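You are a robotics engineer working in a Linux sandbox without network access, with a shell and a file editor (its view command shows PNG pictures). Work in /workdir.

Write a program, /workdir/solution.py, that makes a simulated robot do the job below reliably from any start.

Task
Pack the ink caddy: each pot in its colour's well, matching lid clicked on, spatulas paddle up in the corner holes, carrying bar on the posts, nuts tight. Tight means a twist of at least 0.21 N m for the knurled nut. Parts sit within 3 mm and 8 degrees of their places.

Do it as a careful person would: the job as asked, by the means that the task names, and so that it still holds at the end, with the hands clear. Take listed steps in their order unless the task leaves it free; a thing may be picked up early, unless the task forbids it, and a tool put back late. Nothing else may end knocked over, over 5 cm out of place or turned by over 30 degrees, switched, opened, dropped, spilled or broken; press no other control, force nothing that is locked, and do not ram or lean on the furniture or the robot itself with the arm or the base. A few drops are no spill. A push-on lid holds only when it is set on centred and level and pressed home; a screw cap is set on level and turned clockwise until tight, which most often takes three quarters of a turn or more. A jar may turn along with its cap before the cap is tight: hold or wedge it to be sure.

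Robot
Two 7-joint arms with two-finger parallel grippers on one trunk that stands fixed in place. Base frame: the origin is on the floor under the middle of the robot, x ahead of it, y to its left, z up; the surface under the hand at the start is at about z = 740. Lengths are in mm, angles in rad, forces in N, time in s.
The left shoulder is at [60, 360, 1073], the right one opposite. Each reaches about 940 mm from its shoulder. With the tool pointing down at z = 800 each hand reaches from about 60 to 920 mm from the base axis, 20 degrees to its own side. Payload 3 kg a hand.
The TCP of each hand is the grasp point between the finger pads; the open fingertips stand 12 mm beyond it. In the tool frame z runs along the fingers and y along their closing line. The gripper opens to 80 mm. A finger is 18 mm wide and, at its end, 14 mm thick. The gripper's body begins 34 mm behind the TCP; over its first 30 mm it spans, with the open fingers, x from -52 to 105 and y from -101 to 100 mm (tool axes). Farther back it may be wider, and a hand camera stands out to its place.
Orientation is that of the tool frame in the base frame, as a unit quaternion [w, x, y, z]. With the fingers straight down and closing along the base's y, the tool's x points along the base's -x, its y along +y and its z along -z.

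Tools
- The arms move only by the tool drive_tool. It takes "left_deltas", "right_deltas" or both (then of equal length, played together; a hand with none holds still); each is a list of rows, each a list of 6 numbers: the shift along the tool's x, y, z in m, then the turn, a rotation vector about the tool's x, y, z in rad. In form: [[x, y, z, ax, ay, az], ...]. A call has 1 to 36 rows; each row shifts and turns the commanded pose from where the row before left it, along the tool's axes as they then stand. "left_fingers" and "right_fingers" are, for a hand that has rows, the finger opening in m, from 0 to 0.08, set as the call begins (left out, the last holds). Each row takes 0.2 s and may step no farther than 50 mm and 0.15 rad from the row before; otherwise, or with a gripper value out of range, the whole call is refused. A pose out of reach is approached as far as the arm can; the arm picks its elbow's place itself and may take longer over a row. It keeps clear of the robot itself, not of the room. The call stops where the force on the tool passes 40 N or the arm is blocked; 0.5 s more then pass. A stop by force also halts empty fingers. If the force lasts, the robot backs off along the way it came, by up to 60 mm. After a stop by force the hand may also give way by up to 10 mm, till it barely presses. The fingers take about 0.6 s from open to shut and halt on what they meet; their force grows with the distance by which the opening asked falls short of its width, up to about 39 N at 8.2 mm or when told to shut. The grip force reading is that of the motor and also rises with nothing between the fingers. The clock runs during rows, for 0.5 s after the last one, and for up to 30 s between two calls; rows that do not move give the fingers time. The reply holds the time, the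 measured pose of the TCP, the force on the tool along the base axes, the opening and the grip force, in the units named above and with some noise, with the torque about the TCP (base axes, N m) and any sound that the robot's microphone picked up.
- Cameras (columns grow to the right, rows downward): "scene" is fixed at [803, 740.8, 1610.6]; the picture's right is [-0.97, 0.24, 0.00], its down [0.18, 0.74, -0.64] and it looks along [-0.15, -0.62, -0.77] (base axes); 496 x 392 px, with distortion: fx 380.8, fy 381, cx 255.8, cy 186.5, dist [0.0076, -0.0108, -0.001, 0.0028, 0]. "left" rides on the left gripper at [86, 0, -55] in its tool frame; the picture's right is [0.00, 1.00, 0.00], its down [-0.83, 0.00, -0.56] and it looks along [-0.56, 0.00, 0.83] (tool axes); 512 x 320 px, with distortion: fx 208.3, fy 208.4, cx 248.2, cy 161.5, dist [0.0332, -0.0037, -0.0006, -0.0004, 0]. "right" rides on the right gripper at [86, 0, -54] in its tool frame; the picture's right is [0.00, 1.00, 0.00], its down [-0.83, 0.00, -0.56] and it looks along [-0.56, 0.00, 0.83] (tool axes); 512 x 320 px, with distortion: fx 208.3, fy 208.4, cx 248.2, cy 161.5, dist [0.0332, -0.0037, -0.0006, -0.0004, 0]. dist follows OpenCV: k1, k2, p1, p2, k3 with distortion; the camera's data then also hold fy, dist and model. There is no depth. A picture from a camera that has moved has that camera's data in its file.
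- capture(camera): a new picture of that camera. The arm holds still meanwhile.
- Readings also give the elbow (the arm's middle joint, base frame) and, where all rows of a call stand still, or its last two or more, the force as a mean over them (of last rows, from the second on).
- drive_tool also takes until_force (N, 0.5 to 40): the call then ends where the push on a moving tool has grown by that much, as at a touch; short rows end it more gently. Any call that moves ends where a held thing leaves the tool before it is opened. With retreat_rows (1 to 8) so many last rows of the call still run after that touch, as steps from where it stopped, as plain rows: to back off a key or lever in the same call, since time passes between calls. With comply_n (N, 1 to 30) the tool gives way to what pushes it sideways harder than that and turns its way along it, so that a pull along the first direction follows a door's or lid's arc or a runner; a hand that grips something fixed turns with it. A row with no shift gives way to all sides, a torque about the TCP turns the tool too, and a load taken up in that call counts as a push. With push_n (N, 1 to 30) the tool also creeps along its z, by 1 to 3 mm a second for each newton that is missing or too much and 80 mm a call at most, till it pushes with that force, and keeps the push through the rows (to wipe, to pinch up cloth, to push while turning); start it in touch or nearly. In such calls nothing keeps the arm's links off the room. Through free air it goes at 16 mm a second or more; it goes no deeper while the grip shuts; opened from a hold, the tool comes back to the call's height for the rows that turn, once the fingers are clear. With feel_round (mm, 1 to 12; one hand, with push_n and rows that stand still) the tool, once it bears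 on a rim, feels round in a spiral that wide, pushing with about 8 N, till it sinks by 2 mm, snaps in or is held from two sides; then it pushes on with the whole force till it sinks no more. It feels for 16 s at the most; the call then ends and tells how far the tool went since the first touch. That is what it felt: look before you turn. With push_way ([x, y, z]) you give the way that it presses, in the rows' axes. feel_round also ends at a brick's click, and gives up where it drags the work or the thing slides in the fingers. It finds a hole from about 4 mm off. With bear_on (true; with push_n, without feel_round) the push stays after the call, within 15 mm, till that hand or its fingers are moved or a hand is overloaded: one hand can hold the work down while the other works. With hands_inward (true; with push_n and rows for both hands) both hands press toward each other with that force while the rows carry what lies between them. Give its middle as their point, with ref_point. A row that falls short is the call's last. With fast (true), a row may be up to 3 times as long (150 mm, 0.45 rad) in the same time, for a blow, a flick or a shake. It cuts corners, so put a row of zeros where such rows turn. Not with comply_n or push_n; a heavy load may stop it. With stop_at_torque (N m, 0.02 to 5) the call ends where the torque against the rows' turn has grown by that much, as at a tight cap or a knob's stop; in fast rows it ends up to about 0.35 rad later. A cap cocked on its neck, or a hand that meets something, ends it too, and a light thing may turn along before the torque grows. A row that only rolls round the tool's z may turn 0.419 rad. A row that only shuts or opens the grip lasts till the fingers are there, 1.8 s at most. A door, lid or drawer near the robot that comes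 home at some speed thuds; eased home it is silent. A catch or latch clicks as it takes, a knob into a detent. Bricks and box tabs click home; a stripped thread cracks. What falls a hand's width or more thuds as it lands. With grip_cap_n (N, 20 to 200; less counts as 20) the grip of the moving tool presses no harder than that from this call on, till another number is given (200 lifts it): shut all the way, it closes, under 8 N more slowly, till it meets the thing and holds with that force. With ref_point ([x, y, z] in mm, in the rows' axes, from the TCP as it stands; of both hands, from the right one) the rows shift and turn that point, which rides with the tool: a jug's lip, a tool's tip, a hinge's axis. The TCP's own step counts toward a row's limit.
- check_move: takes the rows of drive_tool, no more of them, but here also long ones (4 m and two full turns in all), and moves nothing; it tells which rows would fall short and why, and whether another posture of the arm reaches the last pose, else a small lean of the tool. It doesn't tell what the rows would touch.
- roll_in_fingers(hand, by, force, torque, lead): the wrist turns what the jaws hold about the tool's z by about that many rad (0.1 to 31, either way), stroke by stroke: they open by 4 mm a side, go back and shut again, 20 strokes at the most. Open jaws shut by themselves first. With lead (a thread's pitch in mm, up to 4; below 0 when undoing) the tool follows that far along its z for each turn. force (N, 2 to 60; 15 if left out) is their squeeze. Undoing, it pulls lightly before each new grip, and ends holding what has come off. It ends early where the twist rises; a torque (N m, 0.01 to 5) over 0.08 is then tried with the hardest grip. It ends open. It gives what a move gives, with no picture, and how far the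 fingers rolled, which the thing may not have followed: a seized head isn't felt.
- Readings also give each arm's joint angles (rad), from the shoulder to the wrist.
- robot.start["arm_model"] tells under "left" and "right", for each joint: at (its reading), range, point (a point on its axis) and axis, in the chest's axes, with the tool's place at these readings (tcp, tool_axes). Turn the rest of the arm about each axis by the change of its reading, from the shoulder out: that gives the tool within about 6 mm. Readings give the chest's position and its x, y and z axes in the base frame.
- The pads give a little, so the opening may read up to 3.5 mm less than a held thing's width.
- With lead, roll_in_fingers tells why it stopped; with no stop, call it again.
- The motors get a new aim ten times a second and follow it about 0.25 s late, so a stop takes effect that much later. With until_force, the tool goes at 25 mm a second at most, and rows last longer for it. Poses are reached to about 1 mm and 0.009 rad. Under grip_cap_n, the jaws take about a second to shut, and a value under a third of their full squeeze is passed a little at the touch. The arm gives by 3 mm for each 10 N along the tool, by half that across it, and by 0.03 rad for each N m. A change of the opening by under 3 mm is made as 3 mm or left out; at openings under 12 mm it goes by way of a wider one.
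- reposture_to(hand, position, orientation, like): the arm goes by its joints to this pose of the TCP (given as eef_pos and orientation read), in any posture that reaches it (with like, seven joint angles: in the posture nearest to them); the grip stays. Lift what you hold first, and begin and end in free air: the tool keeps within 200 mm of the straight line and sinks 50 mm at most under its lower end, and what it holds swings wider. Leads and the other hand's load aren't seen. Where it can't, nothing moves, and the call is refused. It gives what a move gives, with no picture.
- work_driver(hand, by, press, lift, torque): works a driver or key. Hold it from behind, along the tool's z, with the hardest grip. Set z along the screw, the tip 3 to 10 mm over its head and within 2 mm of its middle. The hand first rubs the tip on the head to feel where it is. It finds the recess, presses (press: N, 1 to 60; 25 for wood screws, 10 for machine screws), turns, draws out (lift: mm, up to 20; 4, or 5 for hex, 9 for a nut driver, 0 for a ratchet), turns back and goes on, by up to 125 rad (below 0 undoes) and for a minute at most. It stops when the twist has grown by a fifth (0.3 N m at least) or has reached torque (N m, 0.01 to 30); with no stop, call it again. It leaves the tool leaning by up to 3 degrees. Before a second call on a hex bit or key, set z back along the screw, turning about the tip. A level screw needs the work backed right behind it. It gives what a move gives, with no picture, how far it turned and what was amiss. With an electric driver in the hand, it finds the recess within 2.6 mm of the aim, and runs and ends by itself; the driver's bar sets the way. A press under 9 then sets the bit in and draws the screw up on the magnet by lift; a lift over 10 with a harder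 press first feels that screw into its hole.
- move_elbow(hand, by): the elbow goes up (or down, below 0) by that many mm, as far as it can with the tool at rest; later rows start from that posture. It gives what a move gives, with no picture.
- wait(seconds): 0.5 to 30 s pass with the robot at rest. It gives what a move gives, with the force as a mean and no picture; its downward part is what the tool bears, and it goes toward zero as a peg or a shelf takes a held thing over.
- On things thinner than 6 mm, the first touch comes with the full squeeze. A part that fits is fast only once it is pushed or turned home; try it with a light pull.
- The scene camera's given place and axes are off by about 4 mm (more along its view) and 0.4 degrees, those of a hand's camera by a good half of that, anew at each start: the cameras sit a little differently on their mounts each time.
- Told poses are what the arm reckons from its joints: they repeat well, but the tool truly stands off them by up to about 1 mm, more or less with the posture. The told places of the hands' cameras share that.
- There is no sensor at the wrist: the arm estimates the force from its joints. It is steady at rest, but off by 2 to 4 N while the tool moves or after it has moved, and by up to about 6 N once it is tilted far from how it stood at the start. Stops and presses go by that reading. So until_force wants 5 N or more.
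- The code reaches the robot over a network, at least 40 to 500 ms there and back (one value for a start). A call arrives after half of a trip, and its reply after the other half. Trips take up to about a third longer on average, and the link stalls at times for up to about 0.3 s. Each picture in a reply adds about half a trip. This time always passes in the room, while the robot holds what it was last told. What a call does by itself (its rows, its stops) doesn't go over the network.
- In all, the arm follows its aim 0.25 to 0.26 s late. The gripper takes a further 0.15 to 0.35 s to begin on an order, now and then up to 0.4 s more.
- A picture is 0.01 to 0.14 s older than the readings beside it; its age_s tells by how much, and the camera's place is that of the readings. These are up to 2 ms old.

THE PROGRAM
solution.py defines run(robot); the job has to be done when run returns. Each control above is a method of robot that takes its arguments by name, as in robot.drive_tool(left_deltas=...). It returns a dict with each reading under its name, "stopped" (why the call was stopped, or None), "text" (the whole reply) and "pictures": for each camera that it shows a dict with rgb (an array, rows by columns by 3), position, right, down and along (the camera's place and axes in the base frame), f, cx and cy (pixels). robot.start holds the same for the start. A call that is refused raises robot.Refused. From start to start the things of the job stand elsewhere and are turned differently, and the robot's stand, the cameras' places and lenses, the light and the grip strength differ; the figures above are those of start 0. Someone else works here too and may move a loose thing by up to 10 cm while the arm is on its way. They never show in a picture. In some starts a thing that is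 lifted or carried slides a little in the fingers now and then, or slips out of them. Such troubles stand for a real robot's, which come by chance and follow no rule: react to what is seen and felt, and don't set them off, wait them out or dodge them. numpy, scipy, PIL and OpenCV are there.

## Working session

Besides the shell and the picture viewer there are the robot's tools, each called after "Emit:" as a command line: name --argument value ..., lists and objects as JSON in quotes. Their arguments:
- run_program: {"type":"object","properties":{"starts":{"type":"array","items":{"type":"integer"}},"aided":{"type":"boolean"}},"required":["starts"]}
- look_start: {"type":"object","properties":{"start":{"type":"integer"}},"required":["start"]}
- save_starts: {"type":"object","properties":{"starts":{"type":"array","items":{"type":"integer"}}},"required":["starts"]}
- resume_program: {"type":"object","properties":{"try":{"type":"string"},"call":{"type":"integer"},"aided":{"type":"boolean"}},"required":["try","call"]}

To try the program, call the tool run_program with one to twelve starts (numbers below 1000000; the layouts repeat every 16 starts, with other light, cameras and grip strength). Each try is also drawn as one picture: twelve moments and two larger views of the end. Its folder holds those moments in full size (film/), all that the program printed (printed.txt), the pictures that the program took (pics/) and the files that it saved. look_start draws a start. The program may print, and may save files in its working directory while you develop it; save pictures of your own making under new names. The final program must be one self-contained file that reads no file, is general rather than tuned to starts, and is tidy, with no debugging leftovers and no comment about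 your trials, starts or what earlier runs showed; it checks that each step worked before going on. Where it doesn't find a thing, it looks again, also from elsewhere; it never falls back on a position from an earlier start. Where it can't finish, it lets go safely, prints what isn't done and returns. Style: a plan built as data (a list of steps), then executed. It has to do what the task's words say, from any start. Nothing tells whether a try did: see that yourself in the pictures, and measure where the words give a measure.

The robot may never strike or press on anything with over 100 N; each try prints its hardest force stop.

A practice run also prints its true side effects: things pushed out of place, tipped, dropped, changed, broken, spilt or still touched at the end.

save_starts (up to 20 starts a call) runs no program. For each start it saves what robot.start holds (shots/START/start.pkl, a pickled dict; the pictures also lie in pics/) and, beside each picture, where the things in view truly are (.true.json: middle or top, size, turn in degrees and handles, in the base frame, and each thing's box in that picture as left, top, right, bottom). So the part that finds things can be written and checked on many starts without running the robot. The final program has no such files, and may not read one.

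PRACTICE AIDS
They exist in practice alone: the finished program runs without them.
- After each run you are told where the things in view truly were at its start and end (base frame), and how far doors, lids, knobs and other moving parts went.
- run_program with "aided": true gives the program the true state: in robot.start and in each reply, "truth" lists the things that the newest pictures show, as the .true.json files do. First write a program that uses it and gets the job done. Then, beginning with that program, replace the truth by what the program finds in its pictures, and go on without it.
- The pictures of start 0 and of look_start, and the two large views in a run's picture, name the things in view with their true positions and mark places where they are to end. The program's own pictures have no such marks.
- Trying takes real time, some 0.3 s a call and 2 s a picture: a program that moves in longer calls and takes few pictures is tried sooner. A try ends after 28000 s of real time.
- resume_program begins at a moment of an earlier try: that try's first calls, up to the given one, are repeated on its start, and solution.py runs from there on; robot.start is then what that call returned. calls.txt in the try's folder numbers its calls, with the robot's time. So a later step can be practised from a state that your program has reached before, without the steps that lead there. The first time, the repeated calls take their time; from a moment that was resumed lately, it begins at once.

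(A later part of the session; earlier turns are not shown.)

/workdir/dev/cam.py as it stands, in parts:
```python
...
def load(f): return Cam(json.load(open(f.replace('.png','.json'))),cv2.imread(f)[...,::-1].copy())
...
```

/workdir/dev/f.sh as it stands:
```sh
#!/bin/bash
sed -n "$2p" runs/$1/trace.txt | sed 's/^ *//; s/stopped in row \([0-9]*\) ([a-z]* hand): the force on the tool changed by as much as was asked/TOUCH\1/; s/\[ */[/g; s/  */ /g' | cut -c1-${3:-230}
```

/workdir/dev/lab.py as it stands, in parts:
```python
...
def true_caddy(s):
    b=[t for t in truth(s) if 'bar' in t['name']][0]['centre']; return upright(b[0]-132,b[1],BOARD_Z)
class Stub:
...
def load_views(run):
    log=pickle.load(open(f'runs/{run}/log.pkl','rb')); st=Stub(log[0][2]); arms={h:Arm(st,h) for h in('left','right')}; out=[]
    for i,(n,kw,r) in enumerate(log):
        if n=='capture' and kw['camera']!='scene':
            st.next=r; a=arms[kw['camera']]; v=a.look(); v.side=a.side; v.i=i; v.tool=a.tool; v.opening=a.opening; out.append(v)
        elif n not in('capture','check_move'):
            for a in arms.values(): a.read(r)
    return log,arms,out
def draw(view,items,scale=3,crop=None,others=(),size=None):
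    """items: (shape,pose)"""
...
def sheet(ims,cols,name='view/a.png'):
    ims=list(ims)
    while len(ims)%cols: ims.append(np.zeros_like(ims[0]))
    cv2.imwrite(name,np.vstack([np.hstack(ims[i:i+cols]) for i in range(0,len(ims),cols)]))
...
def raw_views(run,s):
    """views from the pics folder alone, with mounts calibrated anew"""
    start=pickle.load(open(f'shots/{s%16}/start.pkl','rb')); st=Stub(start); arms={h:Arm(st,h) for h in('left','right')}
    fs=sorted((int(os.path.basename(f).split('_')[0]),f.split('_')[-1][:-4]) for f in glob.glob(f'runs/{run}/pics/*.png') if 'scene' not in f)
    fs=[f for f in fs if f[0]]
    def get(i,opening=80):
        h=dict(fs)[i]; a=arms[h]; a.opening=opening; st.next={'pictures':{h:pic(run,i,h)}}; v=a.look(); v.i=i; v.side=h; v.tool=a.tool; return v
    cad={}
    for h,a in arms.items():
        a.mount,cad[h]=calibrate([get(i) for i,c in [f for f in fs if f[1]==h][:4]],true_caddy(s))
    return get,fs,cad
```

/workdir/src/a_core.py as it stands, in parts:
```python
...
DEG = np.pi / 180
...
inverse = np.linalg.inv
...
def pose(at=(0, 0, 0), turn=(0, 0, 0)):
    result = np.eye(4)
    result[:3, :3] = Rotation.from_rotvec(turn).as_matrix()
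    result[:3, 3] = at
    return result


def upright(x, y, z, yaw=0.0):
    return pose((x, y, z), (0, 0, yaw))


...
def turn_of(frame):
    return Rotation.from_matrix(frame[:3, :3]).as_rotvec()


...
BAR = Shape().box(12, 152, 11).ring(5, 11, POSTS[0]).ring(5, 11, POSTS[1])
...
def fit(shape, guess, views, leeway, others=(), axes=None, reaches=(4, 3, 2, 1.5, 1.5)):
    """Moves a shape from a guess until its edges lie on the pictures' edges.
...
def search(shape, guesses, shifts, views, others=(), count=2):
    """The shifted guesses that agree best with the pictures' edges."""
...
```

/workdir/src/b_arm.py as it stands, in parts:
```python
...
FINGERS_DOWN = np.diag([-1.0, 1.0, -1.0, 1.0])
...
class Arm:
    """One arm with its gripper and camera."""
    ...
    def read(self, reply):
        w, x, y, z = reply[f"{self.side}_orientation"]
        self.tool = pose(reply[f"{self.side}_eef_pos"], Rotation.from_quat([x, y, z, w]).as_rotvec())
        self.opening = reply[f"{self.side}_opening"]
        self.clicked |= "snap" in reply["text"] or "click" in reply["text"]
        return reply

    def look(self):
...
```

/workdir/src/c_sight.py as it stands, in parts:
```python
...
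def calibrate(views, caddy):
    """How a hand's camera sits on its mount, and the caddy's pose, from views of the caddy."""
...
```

```bash
cd /workdir && python3 - <<'E'
import re,glob
for f in sorted(glob.glob('runs/010_*/trace.txt')):
    for i,l in enumerate(open(f)):
        if l.startswith('  grip'):
            m=re.search(r'd\[(.*?)\] r\[(.*?)\]',l); d=[float(x) for x in m[1].split()]; r=[float(x) for x in m[2].split()]
            if max(map(abs,d))>1.5 or max(map(abs,r))>2: print(f[9:16],i+1,re.sub(r'\[ *','[',re.sub(' +',' ',l.strip())))
        if 'heard' in l and 'snap' not in l or 'left the tool' in l and '#' in l: print(f[9:16],i+1,re.sub(' +',' ',l.strip())[:200])
E
grep -h -A1 'inserted' runs/010_start{6,17,20,25}/trace.txt | grep -B1 'by=' | cut -c1-150 | sed 's/  */ /g'; grep -h 'by=' runs/010_start20/trace.txt | sed 's/  */ /g' | cut -c1-260;  grep -h 'stopped in row.*passed\|stopped in row.*40\|blocked' runs/010_start*/trace.txt | grep -v 'as much as was asked' | cut -c1-250
```

```text
start17 325 grip black lid d[-1.8 0.9 -0.2] r[-0.2 -0.9 -0.1] foot[-1.7 1. 15.5] s 0.46 0.65 0.47 0.48 45
start17 332 grip black lid d[-0.3 0.3 0.6] r[0. -3.1 -0.1] foot[-2.8 1.3 16.1] s 0.48 0.68 0.52 0.42 45
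start17 390 grip yellow lid d[1.8 0. -4. ] r[-0. 1.8 0. ] foot[8. 0. 12.6] s 0.19 0.41 0.44 0.52 40
start17 654 grip spatula d[-4.1 0.4 0.6] r[-0.3 3.6 -0.1] foot[1. 0.8 95.7] s 0.58 0.67 0.36 0.61 52
start17 660 grip spatula d[5.9 0.5 -4.3] r[0.2 -2.3 0.1] foot[3. 1.1 91.3] s 0.68 0.76 0.68 0.64 52
start2/ 67 #38 t95 l n27 [647.3 184.3 897.7 y-90.9 t11.8] F[1.1, -0.8, -0.4] o0.0 stopped in row 14 (left hand): the held thing left the tool; the commanded pose is now the measured one
start20 153 grip yellow pot d[-1.7 0.2 0.8] r[-0.1 0.1 -0. ] foot[-1.9 0.2 42.1] s 0.51 0.60 0.54 0.39 101
start25 68 grip carrying bar d[-0.2 -0.1 5.2] r[0. -4.6 0. ] foot[-63.6 -0.3 15.3] s 0.27 0.42 0.44 0.39 52
start25 73 grip carrying bar d[-1. 0.6 -0.6] r[-0.2 2.5 0.5] foot[-63.8 -0.2 17.5] s 0.47 0.69 0.48 0.43 50
start25 428 grip blue lid d[-1.7 -0.1 0.7] r[-0.2 3.2 0. ] foot[-1.1 0. 15.4] s 0.38 0.60 0.45 0.42 49
start25 438 grip blue lid d[2.1 0.1 -1.7] r[-0.1 -0.5 0. ] foot[1. 0.1 13.7] s 0.62 0.48 0.73 0.68 45
start25 460 grip blue lid d[-0.4 -0. -0.5] r[-0.2 11.2 0.2] foot[3.1 0.2 13. ] s 0.12 0.71 0.48 0.47 40
start30 501 grip spatula d[-2.9 0.5 2. ] r[-0.1 3.1 -0.1] foot[0. 0.8 99.1] s 0.45 0.53 0.55 0.44 69
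start30 556 grip carrying bar d[0.3 0.3 1.2] r[-0.1 -3.3 -0.5] foot[-62.3 0.9 12.3] s 0.29 0.70 0.64 0.52 38
start30 643 grip nut d[-3.8 0.6 0.9] r[-0.1 -2.4 -0.4] foot[-9. 0.7 20.8] s 0.59 0.69 0.68 0.60 52
start30 652 #398 t903 l n0 [710.5 26.0 883.2 y-31.1 t2.7] F[-2.2, 1.0, 0.7] o0.0 by=12.5 force=15 torque=0.3 lead=1.25 heard: thud fingers rolled: 0.698 strokes: 1 stopped: the grip shut on nothing
start6/ 321 grip yellow lid d[-1.8 0.5 -0.2] r[-0. -0.6 -0.1] foot[-1.7 0.5 14.8] s 0.67 0.55 0.76 0.48 43
start6/ 351 grip yellow lid d[0.1 -0.1 0.5] r[-0.2 -6.1 -0.1] foot[-3.3 0.6 14.9] s 0.36 0.72 0.52 0.71 45
 inserted d[-0.6 -0.6 -0.5]
 #629 t1030 l n0 [650.5 -126.2 874.1 y-97.2 t0.9] F[0.9, -1.1, -0.4] o45.4 by=12.5 force=15 torque=0.3 lead=1.25 stops so far: 1, the hardest at 44
--
 inserted d[-0. 0.1 -0.5]
 #649 t1231 l n0 [650.6 146.2 875.2 y-66.7 t0.2] F[0.8, -0.6, 0.8] o45.6 by=12.5 force=15 torque=0.3 lead=1.25 stops so far: 1, the hardest at 44 N
--
 inserted d[-0.5 0.3 -0.5]
 #562 t870 l n0 [700.6 245.6 886.6 y-87.1 t0.7] F[-1.3, 1.3, 1.4] o42.1 by=12.5 force=15 torque=0.3 lead=1.25 stops so far: 1, the hardest at 40 N 
--
 inserted d[-0.3 0.3 -0.3]
 #580 t1082 l n0 [700.6 -25.7 876.1 y-76.4 t0.5] F[-1.3, -0.4, -0.8] o46.4 by=12.5 force=15 torque=0.3 lead=1.25 stops so far: 1, the hardest at 40
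--
 inserted d[ 0. 0.1 -0.2]
 #368 t797 l n0 [751.6 246.3 874.7 y-106.6 t0.7] F[0.4, 0.4, 2.5] o45.5 by=12.5 force=15 torque=0.3 lead=1.25 fingers rolled: 12.497 strokes: 6
--
 inserted d[-0.6 -0.2 0.2]
 #389 t1003 l n0 [751.4 -25.3 874.6 y-116.8 t1.0] F[-0.4, 0.8, 1.3] o45.5 by=12.5 force=15 torque=0.3 lead=1.25 fingers rolled: 12.497 strokes: 6
--
 inserted d[ 0.3 -0.3 -0.5]
 #407 t896 l n0 [701.0 146.6 875.2 y163.0 t0.9] F[-0.2, 1.9, -1.1] o42.6 by=12.5 force=15 torque=0.3 lead=1.25 fingers rolled: 12.497 strokes: 5
--
 inserted d[ 0.2 0.2 -0.7]
 #424 t1099 r n0 [701.1 -126.0 874.9 y23.2 t0.9] F[-1.6, -0.1, -1.2] o42.6 by=12.5 force=15 torque=0.3 lead=1.25 fingers rolled: 12.497 strokes: 6
 #368 t797 l n0 [751.6 246.3 874.7 y-106.6 t0.7] F[0.4, 0.4, 2.5] o45.5 by=12.5 force=15 torque=0.3 lead=1.25 fingers rolled: 12.497 strokes: 6
 #369 t851 l n0 [751.5 246.4 872.0 y-103.1 t1.4] F[1.4, 0.7, 0.2] o45.8 by=12.5 force=15 torque=0.3 lead=1.25 fingers rolled: 12.497 strokes: 6
 #370 t906 l n0 [751.6 246.5 870.8 y-99.2 t1.6] F[0.1, -0.3, 1.6] o45.5 by=12.5 force=15 torque=0.3 lead=1.25 fingers rolled: 12.497 strokes: 6
 #371 t922 l n0 [751.3 247.2 871.0 y-100.1 t0.9] F[0.0, 0.4, 2.5] o46.1 by=12.5 force=15 torque=0.3 lead=1.25 fingers rolled: 0.977 strokes: 2 stopped: the twist at the wrist rose to the torque asked for
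 #389 t1003 l n0 [751.4 -25.3 874.6 y-116.8 t1.0] F[-0.4, 0.8, 1.3] o45.5 by=12.5 force=15 torque=0.3 lead=1.25 fingers rolled: 12.497 strokes: 6
 #390 t1057 l n0 [751.0 -25.2 872.5 y-114.1 t1.6] F[2.2, 0.1, 0.6] o45.5 by=12.5 force=15 torque=0.3 lead=1.25 fingers rolled: 12.497 strokes: 6
 #391 t1119 l n0 [750.0 -25.1 869.9 y-109.8 t1.4] F[0.6, -1.0, 1.9] o45.5 by=12.5 force=15 torque=0.3 lead=1.25 fingers rolled: 11.781 strokes: 7 stopped: the twist at the wrist rose to the torque asked for
    #415 t628 r n1 [692.3 -289.1 847.5 y-2.1 t0.2] F[-0.2, -1.6, 0.5] o17.9 fingers=0 stops so far: 1, the hardest at 40 N stopped in row 1 (right hand): the force on the tool passed its limit at 40 N (the readings are from after the stop); the comma
    #613 t952 l n1 [447.3 52.6 768.5 y-99.8 t0.4] F[-0.1, 0.4, 2.6] o0.0 fingers=0 stops so far: 1, the hardest at 44 N stopped in row 1 (left hand): the force on the tool passed its limit at 44 N (the readings are from after the stop); the commanded
```

```bash
cd /workdir && python3 - <<'E'
import cv2,numpy as np
fs=['010_start30/pics/038_left','010_start17/pics/431_right','010_start17/pics/435_right','010_start6/pics/276_right','010_start6/pics/281_right','010_start2/pics/032_left']
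import glob,os
ims=[]
for f in fs:
    im=cv2.imread(f'runs/{f}.png')
    if im is None: print(f,sorted(os.listdir('runs/'+os.path.dirname(f)))[:0]); im=np.zeros((320,512,3),np.uint8)
    cv2.putText(im,f[4:],(4,14),0,0.5,(0,255,255),1); ims.append(im)
cv2.imwrite('view/a.png',np.vstack([np.hstack(ims[:3]),np.hstack(ims[3:])]))
E
grep -n '#43[0-9] capture' runs/010_start17/trace.txt; ls runs/010_start17/pics | grep '^4[2-4].*png' | tr '\n' ' '; sed -n 428,436p runs/010_start17/calls.txt
```

```text
010_start17/pics/431_right []
010_start17/pics/435_right []
010_start6/pics/276_right []
010_start6/pics/281_right []
010_start2/pics/032_left []
653:    #431 capture right
659:    #435 capture right
665:    #439 capture right
425_left.png 432_left.png 437_left.png 439_left.png 446_left.png 428 647.4 s drive_tool
429 648.6 s drive_tool
430 652.0 s drive_tool
431 652.1 s capture
432 653.3 s drive_tool
433 654.1 s drive_tool
434 655.0 s drive_tool
435 655.1 s capture
436 656.1 s drive_tool[ WARN:0@0.018] global loadsave.cpp:275 findDecoder imread_('runs/010_start17/pics/431_right.png'): can't open/read file: check file path/integrity
[ WARN:0@0.018] global loadsave.cpp:275 findDecoder imread_('runs/010_start17/pics/435_right.png'): can't open/read file: check file path/integrity
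[ WARN:0@0.019] global loadsave.cpp:275 findDecoder imread_('runs/010_start6/pics/276_right.png'): can't open/read file: check file path/integrity
[ WARN:0@0.019] global loadsave.cpp:275 findDecoder imread_('runs/010_start6/pics/281_right.png'): can't open/read file: check file path/integrity
[ WARN:0@0.019] global loadsave.cpp:275 findDecoder imread_('runs/010_start2/pics/032_left.png'): can't open/read file: check file path/integrity
```

```bash
cd /workdir && cat >> dev/lab.py <<'E'
class Run:
    """a logged run: r.view(call) gives the calibrated View of that capture"""
    def __init__(s,run):
        s.run=run; s.log=pickle.load(open(f'runs/{run}/log.pkl','rb')); s.n=int(run.split('start')[1])
        fs=sorted((int(os.path.basename(f).split('_')[0]),f) for f in glob.glob(f'runs/{run}/pics/*.png'))
        caps=[i for i,l in enumerate(s.log) if l[0]=='capture']; s.files=dict(zip(caps,[f for k,f in fs if k]))
        for c,p in s.log[0][2]['pictures'].items(): p['rgb']=cv2.imread(f'runs/{run}/pics/000_{c}.png')[...,::-1]
        s.stub=Stub(s.log[0][2]); s.arms={h:Arm(s.stub,h) for h in('left','right')}; s.caddy={}
        for h,a in s.arms.items():
            try: a.mount,s.caddy[h]=calibrate([s.view(i) for i in caps if s.log[i][1]['camera']==h and i<40][:4],true_caddy(s.n))
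            except Trouble: pass
    def reply(s,i):
        n,kw,r=s.log[i]
        if n=='capture': r['pictures'][kw['camera']]['rgb']=cv2.imread(s.files[i])[...,::-1]
        return r
    def view(s,i):
        h=s.log[i][1]['camera']; a=s.arms[h]; j=max(k for k in range(i) if s.log[k][0] not in('capture','check_move')); a.read(s.log[j][2])
        s.stub.next=s.reply(i); v=a.look(); v.i=i; v.side=h; v.tool=a.tool; v.opening=a.opening; return v
E
cat > dev/pics.py <<'E'
import sys,glob,cv2,os,pickle,numpy as np
"""pics.py scale cols run:idx ... -> view/a.png (idx: python expr of call numbers)"""
sc,cols=float(sys.argv[1]),int(sys.argv[2]); ims=[]
for a in sys.argv[3:]:
    run,idx=a.split(':',1); idx=eval(idx); idx=[idx] if isinstance(idx,int) else idx
    log=pickle.load(open(f'runs/{run}/log.pkl','rb')); fs=sorted((int(os.path.basename(f).split('_')[0]),f) for f in glob.glob(f'runs/{run}/pics/*.png'))
    files=dict(zip([i for i,l in enumerate(log) if l[0]=='capture'],[f for k,f in fs if k]))
    for i in idx:
        if i in files:
            im=cv2.resize(cv2.imread(files[i]),(int(512*sc),int(320*sc)),interpolation=cv2.INTER_CUBIC if sc>1 else cv2.INTER_AREA)
            cv2.putText(im,f"{run[9:]}#{i}",(4,14),0,0.5,(0,255,255),1); ims.append(im)
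while len(ims)%cols: ims.append(np.zeros_like(ims[0]))
cv2.imwrite('view/a.png',np.vstack([np.hstack(ims[i:i+cols]) for i in range(0,len(ims),cols)])); print(len(ims))
E
python3 dev/pics.py 0.9 3 010_start30:38 010_start17:431,435 010_start6:276,281 010_start25:38; dev/f.sh 010_start6 912,922 | cut -c1-170; dev/f.sh 010_start17 624,636 | cut -c1-170
```

```text
6
== screw_on nut [446.7 54.4 740.0 y0.0 t0.0]
#608 t944 l n10 [446.8 54.9 831.9 y-99.8 t0.3] F[0.1, 0.7, 1.6] o51.0 fingers=0.051 
#609 capture left
measure nut [446.4 54.5 740.0 y0.0 t0.0] d[-0.3 0.1 -0.1] s0.73 n70
measure nut [434.0 -33.9 739.6 y0.0 t0.0] d[-0.8 0.4 -0. ] s0.71 n78
pick nut left cost 0.1 [446.4 54.5 766.8 y-100.0 t0.0]
#610 t947 l n1 [446.8 55.6 817.3 y-100.3 t0.3] F[0.0, 2.0, 1.6] o43.0 fingers=0.043 
#611 t948 l n1 [446.6 54.0 816.5 y-99.7 t0.4] F[-1.6, 1.4, 0.6] o43.0 
#612 t951 l n13 [447.0 53.8 767.6 y-99.8 t0.4] F[-0.7, -0.6, 1.7] o43.0 force=7 
#613 t952 l n1 [447.3 52.6 768.5 y-99.8 t0.4] F[-0.1, 0.4, 2.6] o0.0 fingers=0 stops so far: 1, the hardest at 44 N stopped in row 1 (left hand): the force on the tool pa
!! TROUBLE the fingers missed the nut
measure spatula [617.3 -288.5 751.9 y-0.5 t0.3] d[-0.1 0.1 0. ] s0.51 n28
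pick spatula right cost 6.1 [691.9 -289.0 848.0 y-1.8 t0.0]
#413 t624 r n1 [692.2 -289.0 897.9 y-2.1 t0.1] F[-0.6, -0.9, -1.0] o32.0 fingers=0.032 
#414 t627 r n13 [692.2 -288.7 847.7 y-2.1 t0.1] F[-0.7, -1.1, 0.6] o32.0 force=7 
#415 t628 r n1 [692.3 -289.1 847.5 y-2.1 t0.2] F[-0.2, -1.6, 0.5] o17.9 fingers=0 stops so far: 1, the hardest at 40 N stopped in row 1 (right hand): the force on the too
#416 t631 r n11 [763.4 -27.3 884.6 y-0.3 t0.8] F[0.4, -0.7, -0.3] o17.9 stops so far: 1, the hardest at 40 N
#417 capture right
grip spatula d[0. 0.2 -0. ] r[-0.3 0.1 -0. ] foot[-0.8 1. 95.5] s 0.53 0.60 0.58 0.38 75
caddy True [702.7 111.5 752.1 y-0.2 t0.0] s0.81 n181
#418 t632 r n1 [765.3 -25.2 883.4 y-0.3 t0.8] F[0.1, -0.9, -0.8] o17.9 stops so far: 1, the hardest at 40 N
#419 t633 r n1 [764.1 -24.6 883.9 y-0.9 t0.8] F[0.3, -1.4, -1.0] o17.9 stops so far: 1, the hardest at 40 N
#420 t634 r n1 [764.1 -24.7 883.8 y-0.3 t0.8] F[0.2, -1.2, -0.6] o17.9 stops so far: 1, the hardest at 40 N
#421 t638 r n14 [764.6 -24.8 852.6 y-0.3 t0.8] F[-0.2, -0.5, 0.2] o17.9 force=7 stops so far: 1, the hardest at 40 N TOUCH14
```

View /workdir/view/a.png

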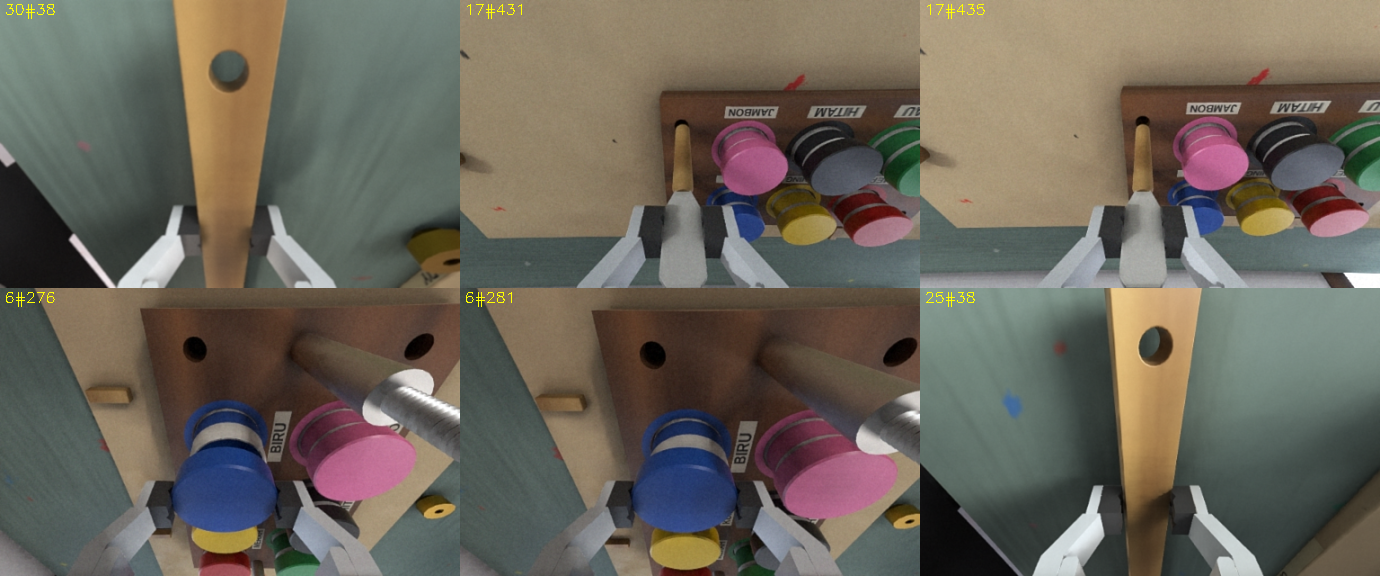

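```bash
cd /workdir && grep -n 'grip carrying\|== seat carry' runs/010_start{6,17,20,25,30}/trace.txt | sed 's/runs.010_//; s/trace.txt//; s/  */ /g' | cut -c1-150; cat > dev/t_b.py <<'E'
exec(open('dev/lab.py').read())
ims=[]
for run,i in (('010_start30',38),('010_start6',38),('010_start25',38)):
    r=Run(run); v=r.view(i); g=FINGERS_DOWN@upright(62,0,-11,np.pi/2)
    f=fit(BAR,v.tool@g,[v],(2,1,2,.05,.05,.02),(),v.tool); print(f.support,(inverse(v.tool)@f.pose)[:3,3],turn_of(inverse(v.tool)@f.pose@inverse(g))/DEG)
    ims.append(draw(v,[(BAR,f.pose)],scale=2.4)[:,380:820])
sheet(ims,3)
E
python3 dev/t_b.py; python3 - <<'E'
import pickle,glob
for f in sorted(glob.glob('/workdir/runs/010_*/log.pkl')):
    log=pickle.load(open(f,'rb')); print(f[18:26],max(r.get('left_gripper_force',0) for n,k,r in log),max(r.get('right_gripper_force',0) for n,k,r in log))
E
```

```text
start6/:57:== seat carrying bar [782.8 12.1 760.2 y-0.3 t0.5]
start6/:68: grip carrying bar d[ 0.5 -0.2 0.1] r[-0. -0.1 -0.1] foot[-61.6 -0.1 11.6] s 0.74 0.75 0.67 0.72 47
start6/:886:== seat carrying bar [310.7 9.6 739.9 y0.1 t0.2]
start6/:899: grip carrying bar d[ 0.6 -0.4 0.1] r[0.1 0.1 0. ] foot[-60.6 -0.4 15. ] s 0.66 0.69 0.68 0.54 49
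start17/:58:== seat carrying bar [832.7 109.2 759.8 y-0.1 t0.2]
start17/:70: grip carrying bar d[ 0.6 -0.1 -0.1] r[0. 0.5 0.2] foot[-61. -0.3 11.9] s 0.70 0.70 0.69 0.68 52
start17/:814:== seat carrying bar [361.0 213.3 740.0 y-0.0 t0.1]
start17/:825: grip carrying bar d[ 0.5 -0.5 -0.1] r[0.1 0.3 0.2] foot[-61.7 -0.7 14.6] s 0.72 0.73 0.60 0.70 57
start20/:58:== seat carrying bar [883.9 110.5 760.2 y0.0 t0.4]
start20/:69: grip carrying bar d[-0. 0.2 -0.1] r[-0. -0.1 0.7] foot[-59. -0.6 26.8] s 0.54 0.44 0.49 0.51 62
start20/:541:== seat carrying bar [456.9 111.8 739.8 y0.1 t0.0]
start20/:553: grip carrying bar d[-0.5 -0.1 0.2] r[ 0. -0. 0.1] foot[-62.2 -0.3 15.6] s 0.69 0.71 0.70 0.53 41
start25/:57:== seat carrying bar [833.5 10.1 759.7 y-0.1 t0.2]
start25/:68: grip carrying bar d[-0.2 -0.1 5.2] r[ 0. -4.6 0. ] foot[-63.6 -0.3 15.3] s 0.27 0.42 0.44 0.39 52
start25/:73: grip carrying bar d[-1. 0.6 -0.6] r[-0.2 2.5 0.5] foot[-63.8 -0.2 17.5] s 0.47 0.69 0.48 0.43 50
start25/:586:== seat carrying bar [391.8 102.3 740.0 y-0.1 t0.1]
start25/:598: grip carrying bar d[-0.8 0.4 -0.1] r[-0.1 0.2 0.4] foot[-62.6 0. 15.3] s 0.71 0.59 0.45 0.72 50
start30/:58:== seat carrying bar [834.8 159.3 760.0 y-0.0 t1.3]
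start30/:70: grip carrying bar d[-0. 0. 0.] r[0. 0. 0.] foot[-61.5 0.2 10.8] s 0.19 0.27 0.30 0.28 47
start30/:76: grip carrying bar d[-0. 0. 0.] r[0. 0. 0.] foot[-61.5 0.2 10.8] s 0.21 0.26 0.30 0.30 50
start30/:95:== seat carrying bar [376.4 221.7 739.9 y-0.5 t1.9]
start30/:109: grip carrying bar d[ 0.9 -0.2 -0.1] r[-0. 0.1 0.4] foot[-61.3 -0.9 13.8] s 0.76 0.77 0.63 0.71 49
start30/:539:== seat carrying bar [374.4 222.3 740.1 y-0.4 t0.1]
start30/:550: grip carrying bar d[-0.4 0.6 0.1] r[-0.1 -0.3 0.5] foot[-61.9 0. 14.7] s 0.60 0.34 0.32 0.36 46
start30/:556: grip carrying bar d[0.3 0.3 1.2] r[-0.1 -3.3 -0.5] foot[-62.3 0.9 12.3] s 0.29 0.70 0.64 0.52 38
start30/:559: grip carrying bar d[-0. 0. -0.] r[ 0. -0. 0.] foot[-62.4 0.9 12.2] s 0.69 0.69 0.61 0.62 45
start30/:564: grip carrying bar d[ 0.1 0. -0. ] r[ 0. 0. -0.] foot[-62.3 0.9 12.2] s 0.64 0.64 0.56 0.61 45
0.6914451301468181 [-62.11   0.62  10.28] [ 0.31 -0.07  0.24]
0.749597704262402 [-61.58  -0.11  11.43] [-0.32 -0.02  0.04]
0.39160687487510903 [-62.07  -0.35  14.93] [0.48 0.97 0.16]
start17/ 42.8 42.6
start2/l 31.1 0.3
start20/ 38.9 38.4
start25/ 34.7 34.6
start30/ 45.7 45.5
start6/l 40.7 41.0
```

View /workdir/view/a.png

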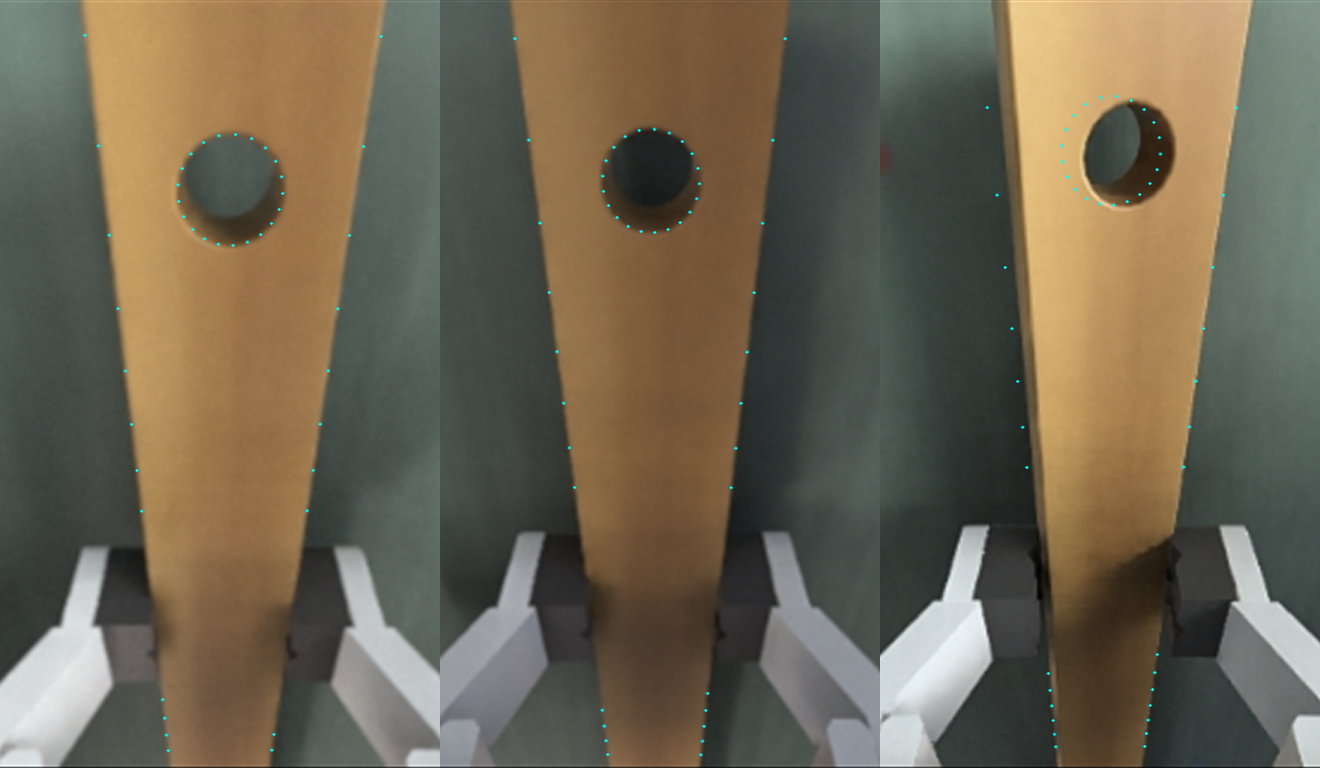

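```bash
cd /workdir && sed -n 30,46p runs/009_start2/calls.txt | tr '\n' ';'; python3 - <<'E'
import cv2,numpy as np,glob,os,json
fs=[f for k,f in sorted((int(os.path.basename(f).split('_')[0]),f) for f in glob.glob('runs/009_start2/pics/*.png')) if k][14:22]
ims=[]
for f in fs:
    im=cv2.resize(cv2.imread(f),(384,240),interpolation=cv2.INTER_AREA); cv2.putText(im,os.path.basename(f),(4,14),0,0.5,(0,255,255),1); ims.append(im)
cv2.imwrite('view/a.png',np.vstack([np.hstack(ims[:4]),np.hstack(ims[4:])]))
E
dev/f.sh 010_start25 171,200 | grep 'spot\|LOST\|hunt'; dev/f.sh 010_start20 58,72 | cut -c1-120
```

```text
30 57.4 s capture;31 77.0 s drive_tool;32 77.1 s capture;33 78.5 s drive_tool;34 79.3 s drive_tool;35 82.7 s drive_tool;36 83.9 s drive_tool;37 86.6 s drive_tool;38 87.4 s drive_tool;39 88.6 s drive_tool;40 89.4 s drive_tool;41 91.0 s drive_tool;42 91.1 s capture;43 94.8 s drive_tool;44 94.9 s capture;45 101.2 s drive_tool;46 101.3 s capture;!! LOST black pot [670.7 235.4 751.9 y0.0 t0.0]
hunt ['black pot']
spot pot [580.7 258.2 752.0 y0.0 t0.0] s0.74 n423
hunted []
== seat carrying bar [883.9 110.5 760.2 y0.0 t0.4]
#31 t90 l n25 [883.9 171.4 841.1 y-91.3 t18.2] F[0.2, 0.9, 2.0] o46.1 fingers=0.046 
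#32 capture left
measure carrying bar [884.1 110.9 760.1 y-0.1 t0.5] d[0.3 0.4 -0.1] s0.77 n110
pick carrying bar left cost 27.6 [884.4 172.9 776.1 y-91.3 t17.8]
#33 t92 l n1 [883.9 172.8 826.5 y-91.3 t17.7] F[0.4, 1.7, 1.4] o38.0 fingers=0.038 
#34 t96 l n13 [884.1 172.7 776.5 y-91.3 t17.7] F[0.7, 0.4, 0.9] o38.0 force=7 
#35 t97 l n1 [884.5 173.1 778.4 y-91.3 t17.7] F[0.9, 0.7, 3.1] o23.5 fingers=0 
#36 t103 l n25 [455.3 172.9 766.5 y-89.9 t7.8] F[0.3, 1.0, 1.3] o23.5 
#37 t104 l n1 [455.6 173.0 771.1 y-90.5 t8.5] F[-0.5, 2.1, 0.0] o23.5 
#38 capture left
grip carrying bar d[-0. 0.2 -0.1] r[-0. -0.1 0.7] foot[-59. -0.6 26.8] s 0.54 0.44 0.49 0.51 62
#39 t106 l n1 [455.0 173.8 770.7 y-89.6 t8.4] F[2.0, 1.6, -0.6] o23.5 
#40 t107 l n1 [454.9 173.6 769.6 y-89.6 t8.4] F[0.9, 1.9, -0.4] o23.5 
#41 t108 l n1 [456.2 174.4 770.6 y-89.6 t8.4] F[0.0, 2.1, -0.3] o23.5 
```

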